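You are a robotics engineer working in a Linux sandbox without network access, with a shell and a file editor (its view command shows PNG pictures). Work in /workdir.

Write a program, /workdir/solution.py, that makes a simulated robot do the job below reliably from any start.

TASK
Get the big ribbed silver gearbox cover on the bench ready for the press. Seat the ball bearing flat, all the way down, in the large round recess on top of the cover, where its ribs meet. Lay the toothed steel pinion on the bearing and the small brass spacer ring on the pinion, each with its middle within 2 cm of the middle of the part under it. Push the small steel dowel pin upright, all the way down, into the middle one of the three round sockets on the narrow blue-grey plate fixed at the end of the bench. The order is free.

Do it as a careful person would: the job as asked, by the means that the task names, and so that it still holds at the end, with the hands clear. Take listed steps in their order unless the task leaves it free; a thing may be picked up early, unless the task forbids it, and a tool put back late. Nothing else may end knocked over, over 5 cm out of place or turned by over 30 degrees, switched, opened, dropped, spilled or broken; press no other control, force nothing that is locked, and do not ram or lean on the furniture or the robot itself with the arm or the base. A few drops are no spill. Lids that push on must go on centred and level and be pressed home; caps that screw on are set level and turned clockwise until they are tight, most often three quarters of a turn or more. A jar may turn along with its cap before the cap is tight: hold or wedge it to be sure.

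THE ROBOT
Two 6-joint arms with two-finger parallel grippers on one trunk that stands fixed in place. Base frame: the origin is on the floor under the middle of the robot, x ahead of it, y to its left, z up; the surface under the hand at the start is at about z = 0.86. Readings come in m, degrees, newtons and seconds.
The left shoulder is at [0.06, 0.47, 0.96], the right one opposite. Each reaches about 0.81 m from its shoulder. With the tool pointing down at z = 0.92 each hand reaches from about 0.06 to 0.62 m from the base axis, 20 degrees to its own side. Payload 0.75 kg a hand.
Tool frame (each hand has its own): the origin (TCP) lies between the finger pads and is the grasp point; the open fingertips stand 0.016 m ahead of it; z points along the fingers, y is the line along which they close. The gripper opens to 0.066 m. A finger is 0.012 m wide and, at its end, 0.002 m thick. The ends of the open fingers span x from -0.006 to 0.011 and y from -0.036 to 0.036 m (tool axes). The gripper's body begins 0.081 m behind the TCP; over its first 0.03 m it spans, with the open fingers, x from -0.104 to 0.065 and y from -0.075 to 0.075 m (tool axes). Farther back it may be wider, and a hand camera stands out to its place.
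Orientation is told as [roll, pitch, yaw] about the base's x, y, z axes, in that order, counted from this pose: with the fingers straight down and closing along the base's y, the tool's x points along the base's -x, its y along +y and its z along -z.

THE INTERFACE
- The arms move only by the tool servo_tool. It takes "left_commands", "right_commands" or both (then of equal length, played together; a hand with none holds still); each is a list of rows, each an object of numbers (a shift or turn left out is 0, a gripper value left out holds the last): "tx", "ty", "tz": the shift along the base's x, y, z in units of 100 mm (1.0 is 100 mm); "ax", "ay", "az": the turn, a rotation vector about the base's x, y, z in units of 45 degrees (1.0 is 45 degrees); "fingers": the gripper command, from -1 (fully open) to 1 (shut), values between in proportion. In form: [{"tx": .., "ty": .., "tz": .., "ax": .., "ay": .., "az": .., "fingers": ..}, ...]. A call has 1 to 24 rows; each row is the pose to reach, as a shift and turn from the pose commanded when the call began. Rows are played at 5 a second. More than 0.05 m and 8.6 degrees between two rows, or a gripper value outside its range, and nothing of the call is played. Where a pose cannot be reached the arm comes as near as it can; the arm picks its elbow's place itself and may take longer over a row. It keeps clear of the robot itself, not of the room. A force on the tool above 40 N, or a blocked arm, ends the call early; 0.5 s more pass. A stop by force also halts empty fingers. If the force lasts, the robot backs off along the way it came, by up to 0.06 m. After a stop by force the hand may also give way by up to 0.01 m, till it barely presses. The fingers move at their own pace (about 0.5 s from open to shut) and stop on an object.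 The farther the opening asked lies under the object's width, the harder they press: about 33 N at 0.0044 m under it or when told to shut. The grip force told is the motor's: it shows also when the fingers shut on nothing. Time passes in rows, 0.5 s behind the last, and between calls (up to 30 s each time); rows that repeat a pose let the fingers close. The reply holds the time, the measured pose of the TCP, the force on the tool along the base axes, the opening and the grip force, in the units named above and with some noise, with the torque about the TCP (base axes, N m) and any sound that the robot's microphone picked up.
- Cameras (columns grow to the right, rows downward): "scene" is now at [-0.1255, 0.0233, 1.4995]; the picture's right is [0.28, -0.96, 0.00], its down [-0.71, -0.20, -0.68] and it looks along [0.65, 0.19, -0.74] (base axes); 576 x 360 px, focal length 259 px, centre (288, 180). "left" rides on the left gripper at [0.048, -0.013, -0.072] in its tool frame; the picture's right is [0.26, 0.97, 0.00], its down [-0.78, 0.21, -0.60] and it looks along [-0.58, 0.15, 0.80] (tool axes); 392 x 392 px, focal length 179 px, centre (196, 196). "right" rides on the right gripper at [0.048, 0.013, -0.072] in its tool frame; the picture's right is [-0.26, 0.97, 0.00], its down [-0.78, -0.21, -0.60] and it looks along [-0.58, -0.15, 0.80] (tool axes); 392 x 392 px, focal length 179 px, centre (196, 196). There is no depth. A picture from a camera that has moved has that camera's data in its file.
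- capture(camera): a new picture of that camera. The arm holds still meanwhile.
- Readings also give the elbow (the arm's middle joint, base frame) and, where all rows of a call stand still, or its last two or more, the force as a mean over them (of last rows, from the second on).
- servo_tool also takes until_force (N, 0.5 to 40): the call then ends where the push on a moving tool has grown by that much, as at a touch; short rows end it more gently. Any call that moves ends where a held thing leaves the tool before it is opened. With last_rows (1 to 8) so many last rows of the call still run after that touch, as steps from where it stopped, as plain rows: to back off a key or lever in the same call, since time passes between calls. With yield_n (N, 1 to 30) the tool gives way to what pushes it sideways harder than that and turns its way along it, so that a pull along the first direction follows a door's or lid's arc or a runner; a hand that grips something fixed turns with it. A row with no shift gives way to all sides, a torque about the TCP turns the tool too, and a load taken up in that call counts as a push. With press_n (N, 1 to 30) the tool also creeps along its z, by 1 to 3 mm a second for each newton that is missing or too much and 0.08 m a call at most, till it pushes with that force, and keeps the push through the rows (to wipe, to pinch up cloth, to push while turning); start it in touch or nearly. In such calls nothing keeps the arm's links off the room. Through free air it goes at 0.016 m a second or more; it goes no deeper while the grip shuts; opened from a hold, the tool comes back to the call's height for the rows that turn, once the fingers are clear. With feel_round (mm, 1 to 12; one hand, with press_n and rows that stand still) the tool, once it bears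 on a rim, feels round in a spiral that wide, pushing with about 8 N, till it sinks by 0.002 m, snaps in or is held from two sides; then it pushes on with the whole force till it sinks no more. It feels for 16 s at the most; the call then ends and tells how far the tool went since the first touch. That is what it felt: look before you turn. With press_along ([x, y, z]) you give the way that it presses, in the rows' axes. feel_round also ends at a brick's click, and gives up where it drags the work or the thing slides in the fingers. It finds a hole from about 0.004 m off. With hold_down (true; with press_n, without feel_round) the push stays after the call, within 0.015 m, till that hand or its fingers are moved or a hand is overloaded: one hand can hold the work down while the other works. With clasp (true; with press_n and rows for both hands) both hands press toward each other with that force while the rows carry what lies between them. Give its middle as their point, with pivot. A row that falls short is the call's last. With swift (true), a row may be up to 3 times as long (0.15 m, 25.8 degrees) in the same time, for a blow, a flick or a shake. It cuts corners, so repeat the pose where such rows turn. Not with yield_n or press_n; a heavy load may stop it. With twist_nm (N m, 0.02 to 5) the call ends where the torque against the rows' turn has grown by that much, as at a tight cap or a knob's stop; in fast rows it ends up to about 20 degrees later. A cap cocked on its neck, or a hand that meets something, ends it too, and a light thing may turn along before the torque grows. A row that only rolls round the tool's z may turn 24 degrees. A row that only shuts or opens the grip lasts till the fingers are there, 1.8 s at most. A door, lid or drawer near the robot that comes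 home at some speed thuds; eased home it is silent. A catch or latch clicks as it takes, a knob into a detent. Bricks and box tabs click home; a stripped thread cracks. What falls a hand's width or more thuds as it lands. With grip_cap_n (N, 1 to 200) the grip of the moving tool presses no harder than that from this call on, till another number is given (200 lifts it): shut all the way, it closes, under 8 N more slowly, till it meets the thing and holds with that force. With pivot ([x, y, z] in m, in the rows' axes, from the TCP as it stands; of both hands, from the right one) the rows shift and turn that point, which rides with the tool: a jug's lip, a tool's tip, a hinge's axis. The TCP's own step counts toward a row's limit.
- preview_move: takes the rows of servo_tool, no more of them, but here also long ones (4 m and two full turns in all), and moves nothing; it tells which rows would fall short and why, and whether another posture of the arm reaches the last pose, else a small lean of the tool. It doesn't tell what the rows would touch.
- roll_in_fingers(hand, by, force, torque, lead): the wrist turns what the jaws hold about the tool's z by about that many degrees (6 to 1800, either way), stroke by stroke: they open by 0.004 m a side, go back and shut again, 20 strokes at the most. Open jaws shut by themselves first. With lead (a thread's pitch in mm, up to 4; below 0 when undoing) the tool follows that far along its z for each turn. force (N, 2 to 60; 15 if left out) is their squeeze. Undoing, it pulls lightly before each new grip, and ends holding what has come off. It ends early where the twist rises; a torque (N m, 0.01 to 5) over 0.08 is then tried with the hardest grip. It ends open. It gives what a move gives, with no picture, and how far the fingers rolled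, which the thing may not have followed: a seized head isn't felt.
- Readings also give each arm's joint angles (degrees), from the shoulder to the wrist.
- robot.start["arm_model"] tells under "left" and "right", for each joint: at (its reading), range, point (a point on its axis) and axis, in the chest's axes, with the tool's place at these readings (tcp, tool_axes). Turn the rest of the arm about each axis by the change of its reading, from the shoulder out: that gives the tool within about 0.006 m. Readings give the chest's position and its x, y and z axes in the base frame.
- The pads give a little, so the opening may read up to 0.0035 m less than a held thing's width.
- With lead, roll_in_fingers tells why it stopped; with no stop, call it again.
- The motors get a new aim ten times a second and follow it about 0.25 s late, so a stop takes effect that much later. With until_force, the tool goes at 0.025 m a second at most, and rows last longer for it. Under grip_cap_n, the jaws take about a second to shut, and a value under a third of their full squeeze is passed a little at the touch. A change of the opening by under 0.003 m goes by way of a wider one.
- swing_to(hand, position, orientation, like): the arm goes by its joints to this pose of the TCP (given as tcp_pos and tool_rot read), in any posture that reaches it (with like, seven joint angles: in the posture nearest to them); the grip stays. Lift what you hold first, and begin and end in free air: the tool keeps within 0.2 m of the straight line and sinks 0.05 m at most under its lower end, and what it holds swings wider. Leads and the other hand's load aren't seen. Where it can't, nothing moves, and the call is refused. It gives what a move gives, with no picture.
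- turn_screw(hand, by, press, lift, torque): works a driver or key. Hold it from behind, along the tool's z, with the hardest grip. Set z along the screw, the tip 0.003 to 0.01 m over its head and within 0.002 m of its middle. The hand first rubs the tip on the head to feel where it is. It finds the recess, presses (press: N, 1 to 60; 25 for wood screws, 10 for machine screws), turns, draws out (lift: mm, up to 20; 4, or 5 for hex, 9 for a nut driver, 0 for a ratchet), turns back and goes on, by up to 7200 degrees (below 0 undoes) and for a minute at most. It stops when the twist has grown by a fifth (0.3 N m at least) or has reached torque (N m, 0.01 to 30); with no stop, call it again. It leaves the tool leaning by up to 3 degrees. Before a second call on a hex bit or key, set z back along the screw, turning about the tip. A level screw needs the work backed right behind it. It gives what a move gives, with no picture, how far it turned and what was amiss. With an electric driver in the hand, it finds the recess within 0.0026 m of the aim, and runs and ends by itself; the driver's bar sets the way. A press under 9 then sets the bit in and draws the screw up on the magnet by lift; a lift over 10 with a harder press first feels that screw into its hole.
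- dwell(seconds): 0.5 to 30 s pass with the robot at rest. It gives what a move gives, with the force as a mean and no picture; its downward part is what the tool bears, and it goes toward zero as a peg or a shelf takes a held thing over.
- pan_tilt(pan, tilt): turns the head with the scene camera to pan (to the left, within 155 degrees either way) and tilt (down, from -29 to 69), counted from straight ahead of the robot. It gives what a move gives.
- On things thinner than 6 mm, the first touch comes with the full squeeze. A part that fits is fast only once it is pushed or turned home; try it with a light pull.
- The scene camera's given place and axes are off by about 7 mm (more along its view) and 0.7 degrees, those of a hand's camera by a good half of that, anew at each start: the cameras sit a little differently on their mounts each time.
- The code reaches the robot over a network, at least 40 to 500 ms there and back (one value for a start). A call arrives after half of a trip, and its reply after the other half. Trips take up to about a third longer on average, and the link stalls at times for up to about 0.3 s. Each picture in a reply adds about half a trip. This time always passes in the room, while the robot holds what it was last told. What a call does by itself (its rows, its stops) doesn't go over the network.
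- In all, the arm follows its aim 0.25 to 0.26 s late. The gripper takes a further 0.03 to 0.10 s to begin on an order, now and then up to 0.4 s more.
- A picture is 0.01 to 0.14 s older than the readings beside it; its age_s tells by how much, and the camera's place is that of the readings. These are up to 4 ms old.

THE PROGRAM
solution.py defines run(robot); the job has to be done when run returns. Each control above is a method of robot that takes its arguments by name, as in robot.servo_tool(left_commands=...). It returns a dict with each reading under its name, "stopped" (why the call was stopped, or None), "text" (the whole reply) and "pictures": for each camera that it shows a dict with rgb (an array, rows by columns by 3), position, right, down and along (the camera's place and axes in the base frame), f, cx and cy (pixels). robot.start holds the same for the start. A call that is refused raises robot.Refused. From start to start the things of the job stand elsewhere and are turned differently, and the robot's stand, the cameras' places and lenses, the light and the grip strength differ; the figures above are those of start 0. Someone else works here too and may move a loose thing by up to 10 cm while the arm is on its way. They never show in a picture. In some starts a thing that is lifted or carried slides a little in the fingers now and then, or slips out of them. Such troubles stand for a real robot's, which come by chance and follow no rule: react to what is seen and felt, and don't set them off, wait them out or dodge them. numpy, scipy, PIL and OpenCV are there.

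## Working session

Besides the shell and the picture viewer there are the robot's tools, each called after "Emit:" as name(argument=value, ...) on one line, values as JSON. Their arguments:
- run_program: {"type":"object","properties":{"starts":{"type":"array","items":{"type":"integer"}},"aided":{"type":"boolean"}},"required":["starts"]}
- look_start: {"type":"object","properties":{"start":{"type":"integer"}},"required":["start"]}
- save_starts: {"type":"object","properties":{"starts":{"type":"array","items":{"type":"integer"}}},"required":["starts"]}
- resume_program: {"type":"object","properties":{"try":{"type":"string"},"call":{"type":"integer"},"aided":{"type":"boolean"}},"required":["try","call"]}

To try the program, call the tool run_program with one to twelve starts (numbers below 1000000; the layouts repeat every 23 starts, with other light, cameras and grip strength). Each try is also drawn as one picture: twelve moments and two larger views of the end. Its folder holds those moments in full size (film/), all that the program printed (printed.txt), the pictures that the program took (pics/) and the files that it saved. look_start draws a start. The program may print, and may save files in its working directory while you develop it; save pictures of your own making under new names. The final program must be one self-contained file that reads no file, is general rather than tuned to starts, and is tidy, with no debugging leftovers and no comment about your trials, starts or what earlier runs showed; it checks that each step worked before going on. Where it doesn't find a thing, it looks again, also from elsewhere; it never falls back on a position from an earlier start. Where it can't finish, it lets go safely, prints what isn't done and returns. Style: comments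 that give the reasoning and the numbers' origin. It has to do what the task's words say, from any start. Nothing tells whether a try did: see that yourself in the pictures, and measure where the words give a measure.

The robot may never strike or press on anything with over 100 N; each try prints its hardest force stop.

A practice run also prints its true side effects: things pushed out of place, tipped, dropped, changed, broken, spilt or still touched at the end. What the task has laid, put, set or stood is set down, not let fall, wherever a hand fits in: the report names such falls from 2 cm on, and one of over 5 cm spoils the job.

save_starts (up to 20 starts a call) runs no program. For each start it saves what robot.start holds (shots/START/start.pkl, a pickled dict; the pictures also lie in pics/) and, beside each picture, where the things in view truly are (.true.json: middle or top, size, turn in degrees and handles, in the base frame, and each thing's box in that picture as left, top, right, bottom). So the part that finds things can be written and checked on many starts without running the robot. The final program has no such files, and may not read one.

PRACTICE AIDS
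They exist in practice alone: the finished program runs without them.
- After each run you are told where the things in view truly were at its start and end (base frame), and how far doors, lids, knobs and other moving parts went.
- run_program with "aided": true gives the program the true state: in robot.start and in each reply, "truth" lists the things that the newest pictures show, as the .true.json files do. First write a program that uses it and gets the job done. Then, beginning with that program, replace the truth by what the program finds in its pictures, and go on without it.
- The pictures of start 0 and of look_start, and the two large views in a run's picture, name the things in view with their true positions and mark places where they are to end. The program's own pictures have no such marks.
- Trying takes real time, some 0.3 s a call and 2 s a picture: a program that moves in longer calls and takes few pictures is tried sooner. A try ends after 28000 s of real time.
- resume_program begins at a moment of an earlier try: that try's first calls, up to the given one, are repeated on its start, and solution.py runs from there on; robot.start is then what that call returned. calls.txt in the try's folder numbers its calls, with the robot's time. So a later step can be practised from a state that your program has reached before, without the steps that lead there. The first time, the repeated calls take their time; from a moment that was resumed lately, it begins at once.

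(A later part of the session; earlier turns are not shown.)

```bash
cd /workdir; cat src/4_arm.py src/5_plan.py
```

```text
# -------------------------------------------------------------------- arms

JOINTS = [0, 1, 3, 4, 5, 6]     # the third of the seven readings belongs to no joint
# Friction makes each joint trail its command by this much before it moves at all, and a
# small move misses by about JITTER (both measured with small steps to and fro).
PLAY = np.array([0.17, 0.48, 0.6, 0.09, 0.17, 0.18]) * DEG
PLAY_PER_METRE = np.array([0, 1.3, 0, 0, 0, 0]) * DEG   # the shoulder's grows with its load, so with the reach
JITTER = np.array([0.05, 0.12, 0.15, 0.1, 0.1, 0.1]) * DEG
FIRST_DOUBT = np.diag(np.square([1.5, 2.5, 2.5, 2.5, 2.5, 2.0])) * DEG ** 2   # of the readings: 2 to 6 degrees in all
FULL_OPENING = 0.066
TIP = np.array([4, 0, 16]) * MM     # middle of the fingertips' end edges in the tool frame
TIP_HALF_WIDTH = 7 * MM             # they reach to x = 11 mm, as the robot's description gives it


def tool_at(tip, rotation):
    """The tool pose whose fingertips' lowest corner is level with tip, their middle over it."""
    middle = np.add(tip, TIP_HALF_WIDTH * abs(rotation[2, 0]) * UP)
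    return pose(middle - rotation @ TIP, rotation)


def holding(held, place, rotation):
    """The tool pose, turned about as given, that has a frame held in the fingers level at place."""
    rotation = levelling(rotation @ held[:3, 2]) @ rotation
    return pose(place - rotation @ held[:3, 3], rotation)


class Arm:
    """One arm and its camera.  Poses are true ones: the readings plus joint offsets learnt from pictures."""

    def __init__(self, robot, side):
        self.robot, self.side = robot, side
        start = robot.start
        model = start["arm_model"][side]
        chest = pose(start["chest position"], np.array(start["chest axes"]).T)
        self.home = np.array(model["at"])[JOINTS] * DEG
        self.limits = np.array(model["range"])[JOINTS].T * DEG
        self.points = carry(chest, model["point"])[JOINTS]
        axes = np.array(model["axis"])[JOINTS] @ chest[:3, :3].T
        self.axes = axes / np.linalg.norm(axes, axis=1)[:, None]
        self.home_tool = chest @ pose(model["tcp"], np.array(model["tool_axes"]).T)
        self.shoulder = self.points[1]
        self.joints = self.home.copy()
        self.slack = np.zeros(6)                    # each command's lead, from the middle of its joint's play
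        self.offsets = np.zeros(6)
        self.doubt = FIRST_DOUBT                    # covariance of the offsets
        self.opening = start[side + "_grip_width"]
        self.stopped = None
        self.load = None                            # the part in the fingers
        self.taken = self.held = None               # its pose in the tool frame: as it was taken, and as last seen
        self.outward = 1 if side == "left" else -1
        self.rest = pose([0.3, 0.1 + 0.5 * self.outward, 1.1], facing(0, 0))    # clear of the head's view
        self.command = pose(self.home_tool[:3, 3], facing(0, 0))    # the tool starts out told to point down
        self.mount = inverse(self.home_tool) @ camera_pose(start["pictures"][side])   # the camera on the tool

    # Kinematics.

    def forward(self, joints):
        """Tool pose and Jacobian."""
        frame, axes, points = np.eye(4), [], []
        for axis, point, angle in zip(self.axes, self.points, joints - self.home):
            axes.append(frame[:3, :3] @ axis)
            points.append(carry(frame, point))
            step = np.eye(4)
            step[:3, :3] = turn(axis * angle)
            step[:3, 3] = point - step[:3, :3] @ point
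            frame = frame @ step
        frame = frame @ self.home_tool
        return frame, np.r_[np.cross(axes, frame[:3, 3] - np.array(points)).T, np.transpose(axes)]

    def jacobian_at(self, point):
        frame, jacobian = self.forward(self.joints + self.offsets)
        jacobian[:3] += np.cross(jacobian[3:].T, point - frame[:3, 3]).T
        return jacobian

    def solve(self, goal, joints):
        for _ in range(60):
            frame, jacobian = self.forward(joints)
            miss = gap(goal, frame)
            if np.abs(miss).max() < 1e-6:
                return joints
            step = np.linalg.solve(jacobian.T @ jacobian + 1e-6 * np.eye(6), jacobian.T @ miss)
            joints = joints + step * min(1, 0.3 / np.abs(step).max())
        return None

    def posture(self, goal, spare=0.0):
        """Joint readings for a tool pose, elbow up, wrist down and spare short of every limit; else None."""
        wrist = carry(goal @ inverse(self.home_tool), self.points[4])
        if np.linalg.norm(wrist - self.shoulder) > 0.62:    # upper arm and forearm together
            return None
        # The elbow stays bent by 38 degrees or more: on a straighter arm the joints' friction
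        # reads as up to 30 N and can trip the 40 N stop.
        low = np.maximum(self.limits[0] + 4 * DEG, np.array([-180, -180, 38, -100, 8, -180]) * DEG)
        high = np.minimum(self.limits[1] - 4 * DEG, np.array([180, 180, 180, 100, 180, 180]) * DEG)
        waist = self.home[0] + self.axes[0, 2] * wrapped(self.heading(goal[:3, 3]) - self.heading(self.points[4]))
        seeds = [np.r_[waist, np.array([10, 90, 0, 60, spin]) * DEG] for spin in (0, 120, -120)]
        for seed in [self.joints + self.offsets] + seeds:
            joints = self.solve(goal, seed)
            if joints is not None:
                joints = wrapped(joints - self.offsets)
                if (joints > low + spare).all() and (joints < high - spare).all():
                    return joints
        return None

    def leaning(self, goal):
        """goal, leant about the fingertips by as little as brings it within reach."""
        tip = carry(goal, TIP)
        across = turn(self.heading(tip) * UP)[:, 1]
        for angle in sorted(range(-48, 49, 4), key=abs):
            frame = pose(tip, turn(angle * DEG * across) @ goal[:3, :3]) @ pose(-TIP)
            if self.posture(frame, DEG) is not None:
                return frame
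        raise Trouble(f"the {self.side} arm does not reach {np.round(tip, 2)}")

    def heading(self, place):
        return np.arctan2(place[1] - self.shoulder[1], place[0] - self.shoulder[0])

    @property
    def tool(self):
        return self.forward(self.joints + self.offsets)[0]

    @property
    def tip(self):
        return carry(self.tool, TIP)

    # Readings and pictures.

    def read(self, reply, commanded=0.0):
        """Take the readings after a call that has changed the joints' commands by so much."""
        # Joint angles are rounded to 0.1 degree, so the finer TCP reading polishes them.
        joints = np.array(reply[self.side + "_joint angles"])[JOINTS] * DEG
        frame, jacobian = self.forward(joints)
        slope = jacobian[:3]
        miss = reply[self.side + "_tcp_pos"] - frame[:3, 3]
        joints += slope.T @ np.linalg.solve(slope @ slope.T + (0.15 * MM / (0.04 * DEG)) ** 2 * np.eye(3), miss)
        self.joints, self.slack = joints, self.slack + commanded - (joints - self.joints)
        self.opening = reply[self.side + "_grip_width"]
        self.stopped = reply["stopped"]
        if self.stopped:    # a stop sets the command to where the tool is
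            self.command, self.slack = self.forward(joints)[0], np.zeros(6)

    def look(self):
        view = View(self.robot.capture(camera=self.side)["pictures"][self.side], self.tool @ self.mount)
        for side in (1, -1):
            view.hide(carry(self.tool, finger_hull(self.opening, side)))
        return view

    def calibrate(self, picture):
        """Find how the camera truly sits (up to 10 mm off) from the outline of the open fingers."""
        view = View(picture, self.mount)
        view.grey = np.minimum(view.grey, 70)   # black fingers against anything brighter
        fingers = Shape("fingers", finger_edges(self.opening))
        shifts = lattice(0.0141, MM, np.arange(-14, 15) * MM)
        frame = view.search(fingers, [pose()], shifts, count=1, blur=1.5, samples=60)[0][1]
        fit = view.fit(fingers, frame, pose(), spread(4 * MM, 4 * MM, 0.35 * DEG, 0.35 * DEG), (4, 3, 2, 2, 1.5))
        self.mount = inverse(fit.pose) @ self.mount
        return fit.share > 0.7

    def doubt_at(self, point):
        """Covariance of the pose in which the camera shows a thing at point; the arm also flexes a little."""
        jacobian = self.jacobian_at(point)
        return jacobian @ self.doubt @ jacobian.T + spread(1.5 * MM, 1.5 * MM, 0.25 * DEG, 0.25 * DEG)

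    def learn(self, view, fit, level):
        """A thing that lies flat at a known height shows the error of the joint offsets (a Kalman step)."""
        told = np.ix_([2, 3, 4], [2, 3, 4])
        place = fit.pose[:3, 3]
        miss = np.r_[level - place[2], turn_vector(levelling(fit.pose[:3, 2]))[:2]]
        before = self.doubt_at(place)[told]
        gain = self.doubt @ self.jacobian_at(place)[2:5].T @ inverse(before)
        self.offsets = self.offsets + gain @ miss
        self.doubt = self.doubt - gain @ (before - fit.cover[told]) @ gain.T + (0.15 * DEG) ** 2 * np.eye(6)
        camera = self.tool @ self.mount
        fit.pose, view.camera = camera @ inverse(view.camera) @ fit.pose, camera

    # Motion.

    def send(self, rows, **options):
        try:
            return self.robot.servo_tool(**{self.side + "_commands": rows}, **options)
        except self.robot.Refused as refusal:
            raise Trouble(f"the {self.side} arm refused a move: {refusal}") from None

    def drive(self, path, hold=2, press=False):
        """Follow joint readings, each command led by its joint's play, and end in the middle of the play.

        With press the commands stay where they got to, so the tool goes on pushing at what it met.
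        """
        last = self.joints
        commands, slack = [last + self.slack], self.slack * press
        for joints in path:
            play = PLAY + PLAY_PER_METRE * np.hypot(*(self.forward(joints)[0][:3, 3] - self.shoulder)[:2])
            slack = np.where(np.abs(joints - last) > 1e-5, play * np.sign(joints - last), slack)
            commands.append(joints + slack)
            last = joints
        commands += [commands[-1]] * hold + [last] * (not press)
        rows = commands[:1]
        for command in commands[1:]:    # a row may be 0.05 m and 8.6 degrees long
            step = gap(self.forward(command)[0], self.forward(rows[-1])[0])
            count = int(max(np.linalg.norm(step[:3]) / 0.044, np.linalg.norm(step[3:]) / (7.8 * DEG))) + 1
            rows += list(np.linspace(rows[-1], command, count + 1)[1:])
        # Gravity leaves the tool short of its command; that sag is kept, and swings round with the waist.
        sag = gap(self.command, self.forward(rows[0])[0]).reshape(2, 3)
        aims = [nudged(self.forward(row)[0], (sag @ turn(self.axes[0] * (row - rows[0])[0]).T).ravel())
                for row in rows]
        for first in range(0, len(rows) - 1, 24):
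            end = min(first + 24, len(rows) - 1)
            steps = [gap(aim, self.command) / np.repeat([0.1, 45 * DEG], 3) for aim in aims[first + 1:end + 1]]
            reply = self.send([dict(zip(("tx", "ty", "tz", "ax", "ay", "az"), step.tolist())) for step in steps])
            self.command = aims[end]
            self.read(reply, rows[end] - rows[first])
            if self.stopped:
                return
        if not press:   # each joint stood at the end of its play, wherever sag had put that
            self.slack = np.zeros(6)

    def move(self, *goals, speed=0.15, **options):
        """Go through tool poses, turning the joints evenly between them and easing in and out."""
        stops = [self.joints]
        for goal in goals:
            stops.append(self.posture(goal))
            if stops[-1] is None:
                raise Trouble(f"the {self.side} arm does not reach {np.round(goal[:3, 3], 2)}")
        steps = [gap(self.forward(b)[0], self.forward(a)[0]) for a, b in zip(stops, stops[1:])]
        seconds = np.cumsum([0] + [max(np.linalg.norm(step[:3]) / speed, np.abs(b - a).max() / (30 * DEG), 0.01)
                                   for step, a, b in zip(steps, stops, stops[1:])])
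        share = np.linspace(0, 1, int(seconds[-1] * 6) + 3)[1:]
        times = seconds[-1] * (share - 0.4 * np.sin(2 * np.pi * share) / (2 * np.pi))
        self.drive(np.array([np.interp(times, seconds, column) for column in np.transpose(stops)]).T, **options)
        if self.stopped:
            raise Trouble(f"the {self.side} arm was stopped: {self.stopped}")

    def trim(self, goal, point=TIP, across=0.5 * MM, height=MM, tilt=DEG, tries=8):
        """Bring a point of the tool to its place at goal, moving as few of the sticky joints as will do."""
        weight = 1 / np.array([across, across, height, tilt, tilt, 3 * tilt])
        for _ in range(tries):
            here = self.tool @ pose(point)
            miss = weight * gap(goal @ pose(point), here)
            if np.abs(miss).max() < 1:
                return
            slope = weight[:, None] * self.jacobian_at(here[:3, 3])
            options = []
            for chosen in itertools.product((0, 1), repeat=6):
                part = slope * chosen
                step = np.linalg.solve(part.T @ part + np.eye(6) / (10 * DEG) ** 2, part.T @ miss)
                options.append((np.sum((miss - part @ step) ** 2) + np.sum((part * JITTER) ** 2), step))
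            step = min(options, key=lambda option: option[0])[1]
            if not step.any():
                return
            self.drive([self.joints + step / 2, self.joints + step], hold=3)

    def sink(self, depth):
        """Push the hand down by the shoulder alone: friction locks the other joints, so it keeps its line."""
        step = np.eye(6)[1] * -depth / self.jacobian_at(self.tip)[2, 1]
        shares = np.linspace(0, 1, int(abs(depth) / (3 * MM)) + 3)[1:]
        self.drive([self.joints + share * step for share in shares], press=True)

    def rub(self, place, depth):
        """Sink very slowly while the load circles in on a place.

        Only waist and wrist circle, as they have the least friction.  The circles shrink from 2.5 mm,
        so that a load dragging on a rim still ends near their middle.
        """
        here = (self.tool @ self.held)[:3, 3]
        slope = self.jacobian_at(here)
        share = np.linspace(0, 1, 23)[1:, None]
        circles = 2.5 * MM * (1 - share) * np.c_[np.cos(8 * np.pi * share), np.sin(8 * np.pi * share)]
        path = self.joints - share * np.eye(6)[1] * depth / slope[2, 1]
        path[:, [0, 4]] += ((place - here)[:2] + circles) @ inverse(slope[:2, [0, 4]]).T
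        self.drive(path, press=True)

    def ease(self):
        """Stop pushing, without moving."""
        self.drive([], hold=1)

    def grip(self, opening, rows=5):
        self.read(self.send([{"fingers": 1 - 2 * opening / FULL_OPENING}] * rows))


# ---------------------------------------------------------------- planning

# The front of the gripper's body in the tool frame, as the robot's description gives it.
BODY = np.array(list(itertools.product(np.linspace(-104, 65, 9), np.linspace(-75, 75, 9), (-81, -111)))) * MM


def hand_points(opening):
    return np.vstack([BODY, finger_hull(opening, 1), finger_hull(opening, -1)])


def room(points, things):
    """How far each point is from the nearest of some things, given as {shape: pose}; below 0 inside."""
    least = np.full(len(points), np.inf)
    for shape, frame in things.items():
        for corners, margin in shape.blocks:
            corners = carry(frame, corners)
            rays = points[:, None, :2] - corners[:, :2]
            sides = np.roll(corners[:, :2], -1, 0) - corners[:, :2]
            along = np.clip((rays * sides).sum(2) / ((sides ** 2).sum(1) + 1e-12), 0, 1)
            beside = np.linalg.norm(rays - along[..., None] * sides, axis=2).min(1)
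            bearings = np.arctan2(rays[..., 1], rays[..., 0])
            if len(corners) > 2:    # from inside a polygon its corners go once round
                beside[np.abs(wrapped(bearings - np.roll(bearings, 1, 1)).sum(1)) > np.pi] = 0
            least = np.minimum(least, np.maximum(beside - margin, points[:, 2] - corners[:, 2].max()))
    return least


class Grasp:
    """The tool's pose in a part's frame, how deep the tips go, and the opening before and after closing."""

    def __init__(self, tip, rotation, depth, opening, width):
        self.tool = tool_at(tip * MM, rotation)
        self.depth, self.opening, self.width = depth * MM, opening * MM, width * MM


# Bearing and pinion are wider than the gripper opens, so one finger goes into the bore and the two
# pinch the wall.  Lean (degrees), opening, and the width that the gripper then reads (mm).
RING_GRASPS = {BEARING: (20, 34, 20), PINION: (15, 38, 25.5), SPACER: (25, 60, 35)}


def ring_grasps(shape, heading, outward, spare):
    """Ways to take a ring, the best first.  The wall taken is the one that leaves the ring in the camera's view."""
    lean, opening, width = RING_GRASPS[shape]
    # 10.5 mm deep, the tips stay off what the spacer lies on, and the bearing goes 6 mm into the recess
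    # before a finger meets the rim.  Just to move a ring out of a tight spot, less will do.
    depth = 7 if spare else 10.5
    middle = (shape.radius + shape.bore) / 2 / MM
    walls = [0] if shape is SPACER else [-outward * middle, outward * middle]
    for wall, swing, extra in itertools.product(walls, (0, -20, 20, -40, 40, -65, 65, -90, 90), (0, 5, 10)):
        rotation = facing(heading + swing * DEG, (lean + extra) * DEG)
        yield Grasp((shape.height / MM - depth) * UP + wall * rotation[:, 1], rotation, depth, opening, width)


def pin_grasps():
    """Ways to take the lying pin by one end, so that it can be stood up.

    The fingers lean 40 degrees along it; spun half a turn they then hold it upright at a lean of 50,
    with the camera looking down into the socket.
    """
    for lean, opening, end in itertools.product((40, 35, 45), (34, 24), (1, -1)):
        yield Grasp(np.array([-13 * end, 0, -6]), facing(np.pi * (end < 0), lean * DEG), 12, opening, 10)


def spare_pin_grasps():
    """Ways to take the pin just to move it: across its middle, or by its two end faces."""
    for lean, (azimuth, opening, width) in itertools.product(
            (10, 0, 20, 30, 40), ((0, 30, 10), (180, 30, 10), (90, 66, 48), (-90, 66, 48))):
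        yield Grasp(np.array([0, 0, -6]), facing(azimuth * DEG, lean * DEG), 12, opening, width)
```

```bash
cd /workdir; sed -n 1,290p src/6_job.py
```

```text
# --------------------------------------------------------------------- job

RINGS = (BEARING, PINION, SPACER)
BASE = {BEARING: COVER, PINION: COVER, SPACER: COVER, PIN: PLATE}
PIN_FOOT = pose([PIN.height / 2, 0, 0], turn([0, -np.pi / 2, 0]))   # the pin's free end, z along the pin
# Where each part belongs, in the frame of its base.
PLACE = {BEARING: pose(), PINION: pose(BEARING.height * UP), SPACER: pose((BEARING.height + PINION.height) * UP),
         PIN: inverse(PIN_FOOT)}
HEAD_POSES = [(8, 48), (-12, 52), (28, 52), (8, 62)]                # pan, tilt; the first shows the whole bench
# Least score in the head camera: midway between what the thing and the best look-alike get.
SURVEY_SCORES = {COVER: 0.24, PLATE: 0.66, BEARING: 0.38, PINION: 0.52, SPACER: 0.55, PIN: 0.35}
# Where to aim a part that has not gone into its hole at once, in steps of about its play.
AIMS = np.array([(0, 0, 0), (0, 0, 0), (1, 0, 0), (-1, 0, 0), (0, 1, 0), (0, -1, 0), (2, 0, 0), (-2, 0, 0)] * 2)
TRIES = 7   # for each part


class NoGrasp(Trouble):
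    """The part lies where this arm cannot take it as wanted."""


def first(pair):
    return pair[0]


def spun(frame, degrees):
    return [pose(frame[:3, 3], turn(angle * DEG * UP) @ frame[:3, :3]) for angle in degrees]


class Job:
    def __init__(self, robot):
        self.robot = robot
        self.left, self.right = self.arms = Arm(robot, "left"), Arm(robot, "right")
        self.at = {}        # where the cover, the plate and the parts still to be placed were last seen
        self.placed = {}    # parts seen in their places, with their poses on the cover or the plate
        self.askew = set()  # rings last seen lying on something else than the bench, but not in their places
        self.mistaken = []  # (shape, place): the head camera saw it there, but a close look did not

    def things(self, *but):
        placed = {shape: self.at[BASE[shape]] @ frame for shape, frame in self.placed.items()}
        return {shape: frame for shape, frame in {**self.at, **placed}.items() if shape not in but}

    def place_of(self, shape):
        if shape not in self.at:
            raise Trouble(f"the {shape.name} is nowhere to be seen")
        return self.at[shape][:3, 3]

    # Seeing from the head.

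    def survey(self):
        """Find everything roughly with the head camera, the arms out of its way."""
        for arm in self.arms:
            self.park(arm)
        wanted = [shape for shape in SURVEY_SCORES if shape not in self.placed and shape not in self.askew]
        for pan, tilt in HEAD_POSES:
            self.robot.pan_tilt(pan=pan, tilt=tilt)
            picture = self.robot.capture(camera="scene")["pictures"]["scene"]
            view = View(picture, camera_pose(picture))
            for shape in SURVEY_SCORES:
                if shape in wanted:
                    # A place where a close look has found nothing counts for less; the two looks differ by up to 6 cm.
                    places = np.reshape([place for other, place in self.mistaken if other is shape], (-1, 2))
                    score, frame = max(((score * 0.75 ** (np.hypot(*(places - frame[:2, 3]).T) < 0.06).sum(), frame)
                                        for score, frame in self.sightings(view, shape)), key=first)
                    if score > SURVEY_SCORES[shape]:
                        self.at[shape] = frame
                        wanted.remove(shape)
                if shape in self.at and shape not in wanted:    # its ribs and rims would pass for smaller things
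                    view.hide(shape.bulk(self.at[shape]))
            if not wanted:
                return

    def sightings(self, view, shape):
        """Candidates for a thing anywhere within the arms' reach, with their scores."""
        def search(model, frames, shifts, count):
            return view.search(model, frames, shifts, count, apart=0.02, blur=0.6, samples=60 if count > 1 else 150)

        middle, bench = pose([0.45, 0.15, shape.level]), lattice((0.3, 0.5), 2 * MM)
        if shape in RINGS:
            return search(shape, [middle], bench, 8)
        if shape is PIN:    # it comes lying on the right and stays in that arm's half
            return view.dashes(np.array([0.45, 0, shape.level]), (0.3, 0.35), 8)
        keys = [frame for _, frame in search(RECESS if shape is COVER else SOCKET, [middle], bench, 8)]
        found = [search(shape, spun(key, range(0, 360, 2)), lattice(4.1 * MM, 2 * MM), 1)[0] for key in keys]
        if shape in self.at:    # the recess may be covered by now
            found += search(shape, spun(self.at[shape], range(-6, 7, 2)), lattice(0.13, 2 * MM), 1)
        return found

    # Seeing from the hands.

    def measure_load(self, arm, view):
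        """Fit what the fingers hold: it may have drooped or slid."""
        # The pads keep the pin in their middle plane; a ring held by its wall can also droop out of it.
        free = np.array([1, 0.1, 1, 0.1, 1, 0.1] if arm.load is PIN else [1.5] * 6)
        slop = free * np.repeat([2 * MM, 3 * DEG], 3)
        axes = np.kron(np.eye(2), arm.tool[:3, :3])
        shifts = lattice(4 * slop[:2], 1.5 * MM, np.arange(-9, 13, 1.5) * MM) @ axes[:3, :3].T
        fit = view.best_fit(arm.load, arm.tool @ arm.taken, axes @ np.diag(slop ** 2) @ axes.T, shifts,
                            np.outer([0, -10, 10], axes[:3, 1]) * DEG)
        if fit.share < FAINT:
            raise Trouble(f"the {arm.load.name} is no longer held as it was")
        arm.held = inverse(arm.tool) @ fit.pose

    def look(self, arm):
        """A picture from the hand, with what it holds left out."""
        view = arm.look()
        if arm.load in RINGS:
            self.measure_load(arm, view)
        if arm.load:
            view.hide(arm.load.hull(arm.tool @ arm.held))
        return view

    def locate(self, arm, shape, half, view=None):
        """Fit a thing within half of where it was last seen; False if it is not there."""
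        view = view or self.look(arm)
        for other, frame in self.things(shape).items():
            if other in self.placed:
                view.hide(other.hull(frame))
        guess, prior = self.at[shape], spread(0.05, 0.2 * MM, 0.2 * DEG, 10 * DEG)
        rises, turns = [0], [np.zeros(3)]
        flat = shape is not PIN and shape not in self.askew
        if flat:    # it is sought as high and as aslant as the doubt about the arm's pose allows
            guess = pose([*guess[:2, 3], shape.level], levelling(guess[:3, 2]) @ guess[:3, :3])
            prior[2:5, 2:5] = arm.doubt_at(guess[:3, 3])[2:5, 2:5]
            rises = ladder(2 * np.sqrt(prior[2, 2]), 3 * MM)
            if shape not in RINGS and half > 0.02:
                slants = [ladder(1.5 * np.sqrt(prior[k, k]), 4 * DEG) for k in (3, 4)]
                turns = list(itertools.product(*slants, ladder(7 * DEG, 3 * DEG)))
        elif shape is PIN:  # too slim to show its distance, so it is taken to be as high as it was
            turns = np.outer(ladder(31 if half > 0.02 else 6, 5), UP) * DEG
        else:
            prior, rises = spread(8 * MM, 3 * MM, 3 * DEG, DEG), ladder(7 * MM, 3 * MM)
        fit = view.best_fit(shape, guess, prior, lattice(half, (1.5 if len(turns) < 14 else 3) * MM, rises), turns)
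        if shape not in BASE:   # its round middle fits however it is turned, and the wrist can read 10 degrees wrong
            fit = view.best_fit(shape, guess, prior, lattice(3.1 * MM, 1.5 * MM), np.outer(ladder(24, 2), UP) * DEG, fit.pose)
        if fit.share < (SURE if shape not in BASE else CLEAR if half > 0.015 else FAINT):
            return False
        if flat:
            arm.learn(view, fit, shape.level)
        self.at[shape] = fit.pose
        return True

    def relocate(self, arm, shape, half=0.012, view=None):
        if not self.locate(arm, shape, half, view):
            raise Trouble(f"the {shape.name} is not where it was")

    def anchor(self, arm):
        """Look at the cover (left arm) or the plate (right arm), and shift the rough map to agree with it."""
        base, other = (COVER, self.right) if arm is self.left else (PLATE, self.left)
        self.park(other)
        before = self.place_of(base)
        heading = arm.heading(before)
        if base is COVER:
            views = [(0.04, 0.11, facing(heading, 10 * DEG))]
        else:   # the plate is small, so it takes two ways of holding the wrist to tell its joints' offsets apart
            views = [(0.02, 0.13, facing(heading - 15 * DEG, 50 * DEG, np.pi)),
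                     (0.06, 0.11, facing(heading, 20 * DEG))]
        for back, height, rotation in views:
            tip = self.place_of(base) + turn(heading * UP) @ [-back, 0, height]
            self.travel(arm, arm.leaning(tool_at(tip, rotation)))
            if not self.locate(arm, base, 0.045):
                self.mistaken.append((base, before[:2]))
                arm.doubt = 2 * FIRST_DOUBT     # or the readings are worse than was thought
                raise Trouble(f"the {base.name} is not where the head camera showed it")
        shift = pose((self.place_of(base) - before) * [1, 1, 0])
        for shape in self.at.keys() - {base}:
            self.at[shape] = shift @ self.at[shape]

    def find(self, arm, shape):
        """Look at a part from 8 cm above, and at whatever is near enough to be in the fingers' way."""
        for again in (False, True):
            if again:
                self.look_round(arm, shape)
            place = self.place_of(shape)
            if np.linalg.norm(place - arm.shoulder) > 0.71:     # the reach with the fingers at 35 degrees
                raise NoGrasp(f"the {arm.side} arm does not reach the {shape.name}")
            tips = place + np.outer(np.arange(0.08, 0.2, 0.01), UP)
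            tip = tips[np.argmax(room(tips, self.things(shape)) > 0.05)]
            self.travel(arm, arm.leaning(tool_at(tip, facing(arm.heading(place), 18 * DEG))))
            view = self.look(arm)
            for other in self.at.keys() - {shape}:
                if room(place[None], {other: self.at[other]})[0] < shape.radius + 0.04:
                    self.locate(arm, other, 0.02, view)
            if self.locate(arm, shape, 0.035, view) or shape in RINGS and self.locate_askew(shape, view):
                return
            self.mistaken.append((shape, place[:2]))
            self.askew.discard(shape)
        raise Trouble(f"the {shape.name} is not where it was last seen")

    def look_round(self, arm, shape):
        """Search the bench round a part's last place, from higher up and from two sides."""
        place, found = self.place_of(shape), []
        heading = arm.heading(place)
        for side in (1, -1):
            tip = [*(place + turn(heading * UP) @ [-0.06, 0.06 * side, 0])[:2], BENCH + 0.17]
            self.travel(arm, arm.leaning(tool_at(tip, facing(heading, -10 * DEG))))
            view = arm.look()
            for other, frame in self.things(shape).items():
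                view.hide(other.bulk(frame))
            found += self.sightings(view, shape)
        score, frame = max(found, key=first)
        if score < SURVEY_SCORES[shape]:
            raise Trouble(f"the {shape.name} is not seen from the {arm.side} hand")
        self.at[shape] = frame

    def locate_askew(self, shape, view):
        """Look for a ring that may have come to lie on or against another thing."""
        guess = pose([*self.place_of(shape)[:2], BENCH])
        shifts = lattice(0.06, 2 * MM, np.arange(0, 0.1, 0.005))
        # Tilted by 24 degrees at most, it has the middle of its underside within 0.4 radii of what it lies on.
        middles = carry(guess, shifts)
        shifts = shifts[(room(middles, self.things(shape)) < 0.4 * shape.radius) | (shifts[:, 2] < 0.4 * shape.radius)]
        fit = view.best_fit(shape, guess, spread(0.05, 0.05, 20 * DEG, DEG), shifts, tilts(12, 24))
        if fit.share < SURE:
            return False
        self.at[shape] = fit.pose
        self.askew.add(shape)
        return True

    def inspect(self, arm, shape):
        """Measure a part that has been let go against its base, and note whether it is in its place.

        Returns whether it was seen there at all.
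        """
        base, view = BASE[shape], arm.look()
        model, place = (PIN_TOP, pose(PIN.height * UP)) if shape is PIN else (shape, PLACE[shape])
        # From afar a tilt hardly shows, so a ring that has been seen lying flat is taken to be flat still.
        doubtful = shape is not PIN and shape not in self.placed
        prior = spread(1.5 * MM, 3 * MM, DEG, DEG) if shape is PIN else spread(8 * MM, 5 * MM, (5 if doubtful else 0.5) * DEG, DEG)
        shifts = lattice(0.015 if shape is PIN else 0.03, 1.5 * MM, np.arange(-6, 10, 3) * MM)
        fit = view.best_fit(model, self.at[base] @ place, prior, shifts, tilts(9) if doubtful else tilts())
        seen, found = inverse(arm.tool) @ fit.pose, fit.share > SURE
        view.hide(shape.hull(fit.pose if found and shape is not PIN else self.at[base] @ PLACE[shape]))
        self.relocate(arm, base, view=view)
        self.at[shape] = self.things()[shape]
        self.placed.pop(shape, None)
        if not found:
            return False
        miss = inverse(self.at[base] @ place) @ arm.tool @ seen
        # Limits across, up and in tilt.  Two parts within 1 cm of the axis are within 2 cm of each other.
        limits = {BEARING: (3, 4, 3.5), PIN: (3, 4, 5)}.get(shape, (10, 6.5, 6))
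        if (np.abs([np.hypot(*miss[:2, 3]) / MM, miss[2, 3] / MM, slant(miss) / DEG]) < limits).all():
            self.placed[shape] = PLACE[shape] if shape is PIN else place @ miss
            self.askew.discard(shape)
            del self.at[shape]
        elif shape is not PIN:
            self.at[shape] = arm.tool @ seen
            self.askew.add(shape)
        return True

    def check_stack(self):
        """Look at the cover; the uppermost ring seen there vouches for those under it."""
        arm = self.left
        self.anchor(arm)
        for shape in reversed(RINGS):
            frame = self.things().get(shape)
            if frame is not None and np.hypot(*gap(frame, self.at[COVER])[:2]) < 0.06:
                if shape not in self.placed:    # it may have fallen into place, which takes a close look to tell
                    tip = carry(self.at[COVER] @ PLACE[shape], (shape.height + 0.035) * UP)
                    self.travel(arm, arm.leaning(tool_at(tip, facing(arm.heading(tip), 20 * DEG))))
                if self.inspect(arm, shape):
                    return

    # Moving.

    def travel(self, arm, goal, speed=0.15):
        """Go up till the way is clear by 15 mm, across, and down to goal."""
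        points = hand_points(arm.opening)
        if arm.load:
            points = np.vstack([points, arm.load.hull(arm.held)])
        things, ends = self.things(arm.load), (arm.tool, goal)
        for level in min(end[2, 3] for end in ends) + np.arange(0, 0.25, 0.01):
            stops = [arm.leaning(raised(end, max(level - end[2, 3], 0))) for end in ends]
            way = np.linspace(arm.posture(stops[0]), arm.posture(stops[1]), 20) + arm.offsets
            swept = np.vstack([carry(arm.forward(joints)[0], points) for joints in way])
            # Whatever else lies on the bench, such as the sponge, is at most 35 mm high.
            if swept[:, 2].min() > BENCH + 0.04 and room(swept, things).min() > 0.015:
                arm.move(*stops, speed=speed)
                if np.abs(gap(goal, stops[1])).max() > MM:
                    arm.move(goal, speed=0.08)
                return
        raise Trouble(f"the {arm.side} arm finds no clear way")

    def park(self, arm):
        if np.linalg.norm(gap(arm.rest, arm.tool)[:3]) > 0.03:
            self.travel(arm, arm.rest)

    def choose(self, arm, shape, grasps):
        """The first grasp in reach that leaves the hand 12 mm of room, else the roomiest that does not touch."""
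        best, most = None, MM
        for grasp in grasps:
```

```bash
cd /workdir; sed -n 290,570p src/6_job.py; cat dev/hook.py
```

```text
        for grasp in grasps:
            tool = self.at[shape] @ grasp.tool
            space = room(carry(tool, hand_points(grasp.opening)), self.things(shape)).min()
            if space > most and all(arm.posture(raised(tool, rise), 3 * DEG) is not None for rise in (0, 0.04)):
                best, most = grasp, space
                if space > 0.012:
                    break
        if best is None:
            raise NoGrasp(f"the {arm.side} hand cannot get at the {shape.name}")
        return best

    def pick(self, arm, shape, spare=False):
        self.find(arm, shape)
        if shape is PIN:
            grasps = spare_pin_grasps() if spare else pin_grasps()
        else:
            frame = self.at[shape]
            heading = arm.heading(frame[:3, 3]) - np.arctan2(frame[1, 0], frame[0, 0])
            grasps = ring_grasps(shape, heading, arm.outward, spare)
        grasp = self.choose(arm, shape, list(grasps))

        def over(height):
            return raised(self.at[shape] @ grasp.tool, height)

        arm.grip(grasp.opening, 3)
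        self.travel(arm, over(grasp.depth + 0.016))
        self.relocate(arm, shape)
        arm.trim(over(grasp.depth + 0.007), across=MM, height=2 * MM, tilt=2 * DEG)
        if shape is PIN:    # the tips feel for the bench, which also tells the pin's height
            arm.sink(arm.tool[2, 3] - over(-0.007)[2, 3])
            arm.ease()
            self.at[PIN] = raised(self.at[PIN], arm.tool[2, 3] - over(0)[2, 3])
            self.locate(arm, PIN, 0.01)     # faint in the hand's shadow; if it is missed, the grip will tell
        else:
            arm.move(over(2 * MM), speed=0.03)
            self.relocate(arm, shape, 0.005)
            arm.trim(over(0), across=1.5 * MM, tilt=2 * DEG)
        arm.grip(0, 8)
        if abs(arm.opening - grasp.width) > 4 * MM:
            arm.grip(grasp.opening)
            raise Trouble(f"the fingers did not close on the {shape.name} as they should")
        held = inverse(arm.tool) @ self.at[shape]
        if shape is PIN:    # the pads have centred it and squared it up; let its x point away from the hand
            axis = held[:3, 0] * ([1, 0, 1] if grasp.width < 0.03 else [0, 1, 0]) * (1 if held[2, 0] > 0 else -1)
            axis /= np.linalg.norm(axis)
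            held = pose(held[:3, 3] * [1, 0, 1], np.c_[axis, np.cross(held[:3, 2], axis), held[:3, 2]])
        arm.load, arm.taken, arm.held = shape, held, held
        self.askew.discard(shape)
        arm.move(arm.leaning(raised(arm.tool, 0.035)), speed=0.06)
        self.look(arm)

    def take(self, arm, shape):
        """Pick a part.  If it lies badly, whichever arm gets at it first lays it down in the open."""
        try:
            return self.pick(arm, shape)
        except NoGrasp as trouble:
            print(trouble)
        for helper in sorted(self.arms, key=lambda other: other is not arm):
            try:
                self.anchor(helper)
                self.pick(helper, shape, spare=True)
                self.set_aside(helper)
                break
            except NoGrasp as trouble:
                print(trouble)
        self.anchor(arm)
        self.pick(arm, shape)

    def set_aside(self, arm):
        """Lay the load on free bench in front of the cover, where both arms reach."""
        shape = arm.load
        spots = lattice(0.25, 0.01) + [self.place_of(COVER)[0] - 0.25, 0.1, BENCH]
        # The bench's edges are not looked for, but the parts come lying in a belt of 12 cm in front of the cover.
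        spots = spots[room(spots, {COVER: self.at[COVER]}) < 0.12]
        cost = np.abs(spots[:, 1]) + 10 * np.maximum(0.07 - room(spots, self.things(shape)), 0)
        place = np.r_[spots[cost.argmin(), :2], shape.level + 0.015]
        # The right arm takes the pin best if it lies 40 degrees off the line from its shoulder.
        bearings = [-40, 140, 40, -140] if shape is PIN else range(0, 360, 15)
        goals = [frame @ inverse(arm.held) for frame in spun(pose(place, turn(self.right.heading(place) * UP)), bearings)]
        goals = [goal for goal in goals if arm.posture(goal, 2 * DEG) is not None]
        if not goals:
            raise Trouble(f"the {arm.side} arm reaches no free spot for the {shape.name}")
        self.travel(arm, min(goals, key=lambda goal: np.abs(arm.posture(goal)[[3, 5]]).sum()), speed=0.12)
        arm.sink((arm.tool @ arm.held)[2, 3] - shape.level + 0.01)
        self.release(arm)
        self.at[shape] = raised(self.at[shape], shape.level - self.place_of(shape)[2])

    def release(self, arm, way=UP):
        """Open just enough to come free, and draw the hand off."""
        arm.ease()
        arm.grip(min(arm.opening + 0.012, FULL_OPENING))
        self.at[arm.load], arm.load = arm.tool @ arm.held, None
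        arm.move(arm.leaning(pose(0.035 * way) @ arm.tool), speed=0.05)
        arm.grip(FULL_OPENING, 3)

    def align(self, arm, base, goal, foot, tolerance):
        """Trim till the foot of the load is over its place.  goal() is the tool's pose for that, as last seen."""
        for attempt in range(7):
            self.relocate(arm, base)
            held = arm.held @ foot
            miss = np.hypot(*gap(goal() @ held, arm.tool @ held)[:2])
            if attempt and miss < tolerance + (attempt > 3) * MM:
                return
            arm.trim(arm.leaning(goal()), held[:3, 3], across=0.6 * tolerance, height=2 * MM, tilt=1.5 * DEG)
        raise Trouble(f"the {arm.load.name} does not come to rest over its place")

    # The steps.

    def stack(self, shape):
        arm = self.left
        self.check_stack()
        if any((other in self.placed) != (RINGS.index(other) < RINGS.index(shape)) for other in RINGS):
            return      # the stack is not as it was thought to be, so another ring is due
        self.take(arm, shape)
        self.lower(arm, shape)
        self.release(arm)
        self.inspect(arm, shape)
        for _ in range(2):  # cocked by 9 degrees or more, the bearing hangs on the rim and has to be taken again
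            if shape is BEARING and shape in self.askew and slant(self.at[shape]) < 9 * DEG:
                self.press_home(arm)
                self.inspect(arm, shape)
        if shape not in self.placed:
            raise Trouble(f"the {shape.name} is not seen in its place")

    def lower(self, arm, shape):
        """Bring the ring in the fingers down onto the stack, or the bearing into the recess."""
        nominal = facing(arm.heading(self.place_of(COVER)), 20 * DEG)
        level = max(PLACE[shape][2, 3], COVER.height)   # of what it meets first

        def load():
            return inverse(self.at[COVER]) @ arm.tool @ arm.held

        def height():
            return load()[2, 3] - level

        def over(rise):
            return holding(arm.held, self.place_of(COVER) + (level + rise) * UP, nominal)

        self.travel(arm, arm.leaning(over(0.018)), speed=0.12)
        for _ in range(10):
            self.align(arm, COVER, lambda: over(0.004), pose(), MM if shape is BEARING else 3 * MM)
            # Every move scatters the hand by as much as the bearing's play, and a firm push on the rim
            # would swing the bearing in the fingers.  So it is rubbed in, with 0.4 N for each mm of push.
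            for push in np.array([1.5, 2.5, 3.5, 4.5]) * MM:
                if shape is BEARING and height() > -0.0015:
                    arm.rub(self.place_of(COVER), max(height(), 0) + push)
            if shape is not BEARING or height() < -0.001:
                arm.sink(height() + 0.011)
                self.relocate(arm, COVER)
                # Let go with an edge still on the rim, the bearing would tip and jam.
                highest = height() + shape.radius * np.sin(slant(load()))
                if highest < -0.0015 if shape is BEARING else height() < 0.003 and np.hypot(*load()[:2, 3]) < 0.005:
                    return
            arm.move(raised(arm.tool, 0.006 - min(height(), 0)), speed=0.03)
        raise Trouble(f"the {shape.name} does not go down into its place")

    def press_home(self, arm):
        """Push the high side of a cocked bearing down with the shut fingers."""
        frame = self.at[BEARING]
        high = frame[2, :3] * [1, 1, 0]
        spot = carry(frame, BEARING.height * UP + 0.028 * high / np.linalg.norm(high))
        rotation = facing(arm.heading(spot), 20 * DEG)
        spot -= TIP_HALF_WIDTH * rotation[:, 0] * [1, 1, 0]     # the tips' lowest corner does the pushing
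        arm.grip(0)
        arm.move(tool_at(spot + 0.008 * UP, rotation), speed=0.06)
        arm.trim(tool_at(spot + 0.005 * UP, rotation), across=1.5 * MM, height=2 * MM, tilt=3 * DEG)
        arm.sink(arm.tip[2] - self.place_of(COVER)[2] - BEARING.height + 0.008)
        arm.move(arm.leaning(raised(arm.tool, 0.04)), speed=0.05)
        arm.grip(FULL_OPENING, 3)

    def pin_top(self, arm):
        """Where the camera shows the top of the pin in the fingers, at the distance at which it was last seen."""
        view, top = arm.look(), arm.tool @ arm.held @ PIN_FOOT @ pose(PIN.height * UP)
        fit = view.best_fit(PIN_TOP, top, spread(3 * MM, 0.1 * MM, DEG, DEG), lattice(3 * MM, MM))
        return (inverse(arm.tool) @ fit.pose)[:3, 3]

    def stand_pin(self):
        arm = self.right
        self.anchor(arm)
        if np.hypot(*(self.place_of(PIN) - self.place_of(PLATE))[:2]) < 0.02:   # it may be in already
            self.inspect(arm, PIN)
            if PIN in self.placed:
                return
        self.take(arm, PIN)
        azimuth = arm.heading(self.place_of(PLATE)) - 15 * DEG  # half a turn of the wrist is just past its range
        nominal = facing(azimuth, 50 * DEG, np.pi)

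        def height():
            return (arm.tool @ arm.held @ PIN_FOOT)[2, 3] - self.place_of(PLATE)[2]

        def over(rise):
            return holding(arm.held @ PIN_FOOT, self.place_of(PLATE) + rise * UP, nominal)

        # Rubbing round on the rim would swing the pin in the fingers, so it is tried straight down, lightly.
        rim, top = PLATE.height, None
        for dither in MM * AIMS @ turn(azimuth * UP).T:
            if top is None or np.linalg.norm(self.pin_top(arm) - top) > 0.4 * MM:
                # The pin's foot cannot be told from the dark hole, so it is measured over the bare bench,
                # off the plate's near left corner.
                self.travel(arm, arm.leaning(pose([-0.1, 0.06, 0]) @ over(rim + 0.02)), speed=0.12)
                self.measure_load(arm, arm.look())
                top = self.pin_top(arm)
                self.travel(arm, arm.leaning(over(rim + 0.018)), speed=0.06)
            self.align(arm, PLATE, lambda: pose(dither) @ over(rim + 0.004), PIN_FOOT, 0.7 * MM)
            arm.sink(height() - rim + 0.010)
            if height() < rim - 0.004:
                arm.sink(height() + 0.014)
                self.relocate(arm, PLATE)
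            if height() < 0.007:
                self.release(arm, -arm.tool[:3, 2])
                self.inspect(arm, PIN)
                if PIN not in self.placed:
                    raise Trouble("the dowel pin is not seen in its socket")
                return
            arm.move(raised(arm.tool, rim + 0.005 - height()), speed=0.03)
        raise Trouble("the dowel pin does not go into its socket")

    def free_hand(self, arm):
        """Lay down what is still held, and lift the hand clear."""
        if arm.load:
            arm.grip(0, 3)
            if arm.opening > 4 * MM:
                self.set_aside(arm)
            else:   # it has slipped out
                self.at[arm.load] = pose([*arm.tip[:2], arm.load.level])
                arm.load = None
        if arm.opening < FULL_OPENING - 4 * MM:
            arm.move(arm.leaning(raised(arm.tool, 0.035)), speed=0.05)
            arm.grip(FULL_OPENING, 3)

    def due(self, failures):
        """The next part to place; a ring that has been given up holds up those above it."""
        rings = [shape for shape in RINGS if shape not in self.placed][:1]
        parts = [shape for shape in rings + [PIN] if shape not in self.placed and failures.count(shape) < TRIES]
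        return parts[0] if parts else None

    def work(self):
        for arm in self.arms:
            arm.calibrate(self.robot.start["pictures"][arm.side])
        failures, surveyed = [], False
        for _ in range(5 * TRIES):
            shape = self.due(failures)
            try:
                if not surveyed:
                    for arm in self.arms:
                        self.free_hand(arm)
                    self.survey()
                    surveyed = True
                if shape is PIN:
                    self.stand_pin()
                elif shape:
                    self.stack(shape)
                else:   # a last look: all must still be in place
                    self.check_stack()
                    if self.due(failures) is None:
                        break
            except Trouble as trouble:
                print(trouble)
                failures.append(shape)
                surveyed = False
                if failures.count(None) > 2:
                    break
        self.finish()

    def finish(self):
        for arm in self.arms:
            try:
                self.free_hand(arm)
                self.park(arm)
            except Trouble as trouble:
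                print(trouble)
        print("not done: " + (", ".join(shape.name for shape in BASE if shape not in self.placed) or "nothing"))


def run(robot):
    Job(robot).work()

# ---- dev hook
import pickle, traceback, time
np.set_printoptions(precision=1,suppress=True,linewidth=200)
LOG=[];TRUTH={};LAST={};OUT=[];NC=[0]
D6=np.repeat([MM,DEG],3)
def say(*a): OUT.append('%3d '%NC[0]+' '.join(str(x) for x in a))
_print=print
def print(*a): say('!!',*a); _print(NC[0],*a)
class Spy:
    def __init__(s,r):
        s._r=r; s.start=r.start; s.Refused=r.Refused; s._take('start',{},r.start)
    def _take(s,n,kw,rep):
        for t in rep.get('truth') or []: TRUTH[t['name']]=t
        LAST.update(rep); LOG.append(('call',n,kw,dict(rep)))
        if rep.get('stopped'): say('  [stop]',rep['stopped'])
    def __getattr__(s,n):
        def f(**kw):
            rep=getattr(s._r,n)(**kw); NC[0]+=1; s._take(n,kw,rep); return rep
        return f
NAMES={'cover':'cover bearing seat','ball bearing':'ball bearing','pinion':'steel pinion','spacer ring':'twelve millimetre brass spacer','dowel pin':'dowel pin','socket plate':'middle dowel socket'}
def tr(shape):
    t=TRUTH.get(NAMES.get(shape.name)); return 'T%s/%s'%(t.get('centre',t.get('top')),t.get('tilt')) if t else ''
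def fr(f,shape=None): return '%s %.1f'%(f[:3,3]/MM,slant(f)/DEG)+(' x%s'%(f[:3,0]/DEG) if shape is PIN else '')
_bf=View.best_fit
def _spyfit(self,shape,exp,*a,**k):
    f=_bf(self,shape,exp,*a,**k); LOG.append(('fit',shape.name,self.edges(shape,f.pose).astype(np.float32),inverse(self.camera)@f.pose,f.share,f.hits,np.packbits(self.hidden),self.camera.copy(),exp,NC[0]))
    say('   fit',shape.name,'%.2f/%d'%(f.share,f.hits),fr(f.pose,shape),'d',gap(f.pose,exp)/D6,tr(shape)); return f
View.best_fit=_spyfit
def wrap(cls,name,before=None,after=None):
    old=getattr(cls,name)
    def new(self,*a,**k):
        if before: before(self,*a,**k)
        r=old(self,*a,**k)
        if after: after(self,r,*a,**k)
        return r
    setattr(cls,name,new)
def _rel(job,r,arm,shape,*a,**k):
    if arm.load and r:
        e=arm.tool@arm.held@(PIN_FOOT if arm.load is PIN else pose()); say('     rel',(e[:3,3]-job.at[shape][:3,3])/MM,e[:2,2]/DEG,'w %.1f'%(arm.opening/MM),'F',LAST.get(arm.side+'_wrist_force'))
wrap(Job,'locate',after=_rel)
wrap(Job,'survey',after=lambda j,r:say('survey',*['%s %s'%(s.name[:6],np.round(f[:2,3]/MM)) for s,f in j.at.items()]))
wrap(Job,'anchor',after=lambda j,r,arm:say('anchor',arm.side,arm.offsets/DEG,'sd',np.sqrt(np.diag(arm.doubt))/DEG))
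wrap(Job,'choose',after=lambda j,g,arm,shape,gs:say('grasp',shape.name,list(gs).index(g),'room %.0f'%(room(carry(j.at[shape]@g.tool,hand_points(g.opening)),j.things(shape)).min()/MM)))
wrap(Job,'inspect',after=lambda j,r,arm,shape,*a:say('PLACED',shape.name,fr(j.placed[shape],shape) if shape in j.placed else 'no',tr(shape)))
wrap(Arm,'calibrate',before=lambda a,p:setattr(a,'_m',a.mount),after=lambda a,r,p:say('mount',r,gap(a.mount,a._m)/D6))
wrap(Arm,'grip',after=lambda a,r,o,*k:say('   grip w %.1f'%(a.opening/MM),'tip',a.tip/MM) if o==0 else None)
wrap(Arm,'sink',before=lambda a,d,*k,**kw:setattr(a,'_z',a.tip[2]),after=lambda a,r,d,*k,**kw:say('   sink %.1f -> %.1f'%(d/MM,(a._z-a.tip[2])/MM),LAST.get(a.side+'_wrist_force')))
wrap(Arm,'trim',before=lambda a,*k,**kw:setattr(a,'_n',NC[0]),after=lambda a,r,g,point=TIP,**kw:say('   trim',NC[0]-a._n,'left',gap(g@pose(point),a.tool@pose(point))/D6))
_run=run
def run(robot):
    t=time.process_time()
    try: _run(Spy(robot))
    except BaseException: _print(traceback.format_exc()[-600:]); say(traceback.format_exc())
    _print('calls',NC[0],'t %.0f cpu %.0f'%(LAST['t'],time.process_time()-t))
    open('trace.txt','w').write('\n'.join(OUT)+'\n'); pickle.dump(LOG,open('log.pkl','wb'))
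def _rub(a,r,place,depth): say('   rub %.1f'%(depth/MM),((a.tool@a.held)[:3,3]-place-COVER.height*UP)/MM)
wrap(Arm,'rub',after=_rub)
```

```bash
cd /workdir; ls runs | tail -22; ls runs/034_start7; cat runs/034_start7/printed.txt; grep -h '!!' runs/03[34]_start*/trace.txt | cut -c1-100 | sed 's/^ *[0-9]* //' | sort | uniq -c | sort -rn
```

```text
032_start1
032_start4
032_start5
032_start6
033_start10
033_start11
033_start12
033_start14
033_start15
033_start2
033_start8
033_start9
034_start12
034_start13
034_start16
034_start17
034_start18
034_start19
034_start20
034_start21
034_start3
034_start7
calls.txt
film
film.png
log.pkl
pics
printed.txt
solution.py
trace.txt
79 the left arm was stopped: stopped in row 15 (left hand): the held thing left the tool; the commanded pose is now the measured one
136 the right arm was stopped: stopped in row 20 (right hand): the held thing left the tool; the commanded pose is now the measured one
192 not done: nothing
calls 192 t 405 cpu 51
     16 !! not done: nothing
     15 !! the left hand cannot get at the ball bearing
     10 !! the cover is not where the head camera showed it
      5 !! the right arm does not reach the ball bearing
      4 !! the ball bearing is not where it was
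      3 !! the right arm was stopped: stopped in row 8 (right hand): the held thing left the tool; the c
      2 !! the dowel pin is not where it was
      2 !! not done: ball bearing, pinion, spacer ring
      1 !! the spacer ring is not where it was
      1 !! the right arm was stopped: stopped in row 20 (right hand): the held thing left the tool; the 
      1 !! the left arm was stopped: stopped in row 8 (left hand): the held thing left the tool; the com
      1 !! the left arm was stopped: stopped in row 15 (left hand): the held thing left the tool; the co
      1 !! the dowel pin is no longer held as it was
      1 !! the dowel pin does not go into its socket
      1 !! the cover is not where it was
      1 !! the ball bearing is not seen in its place
```

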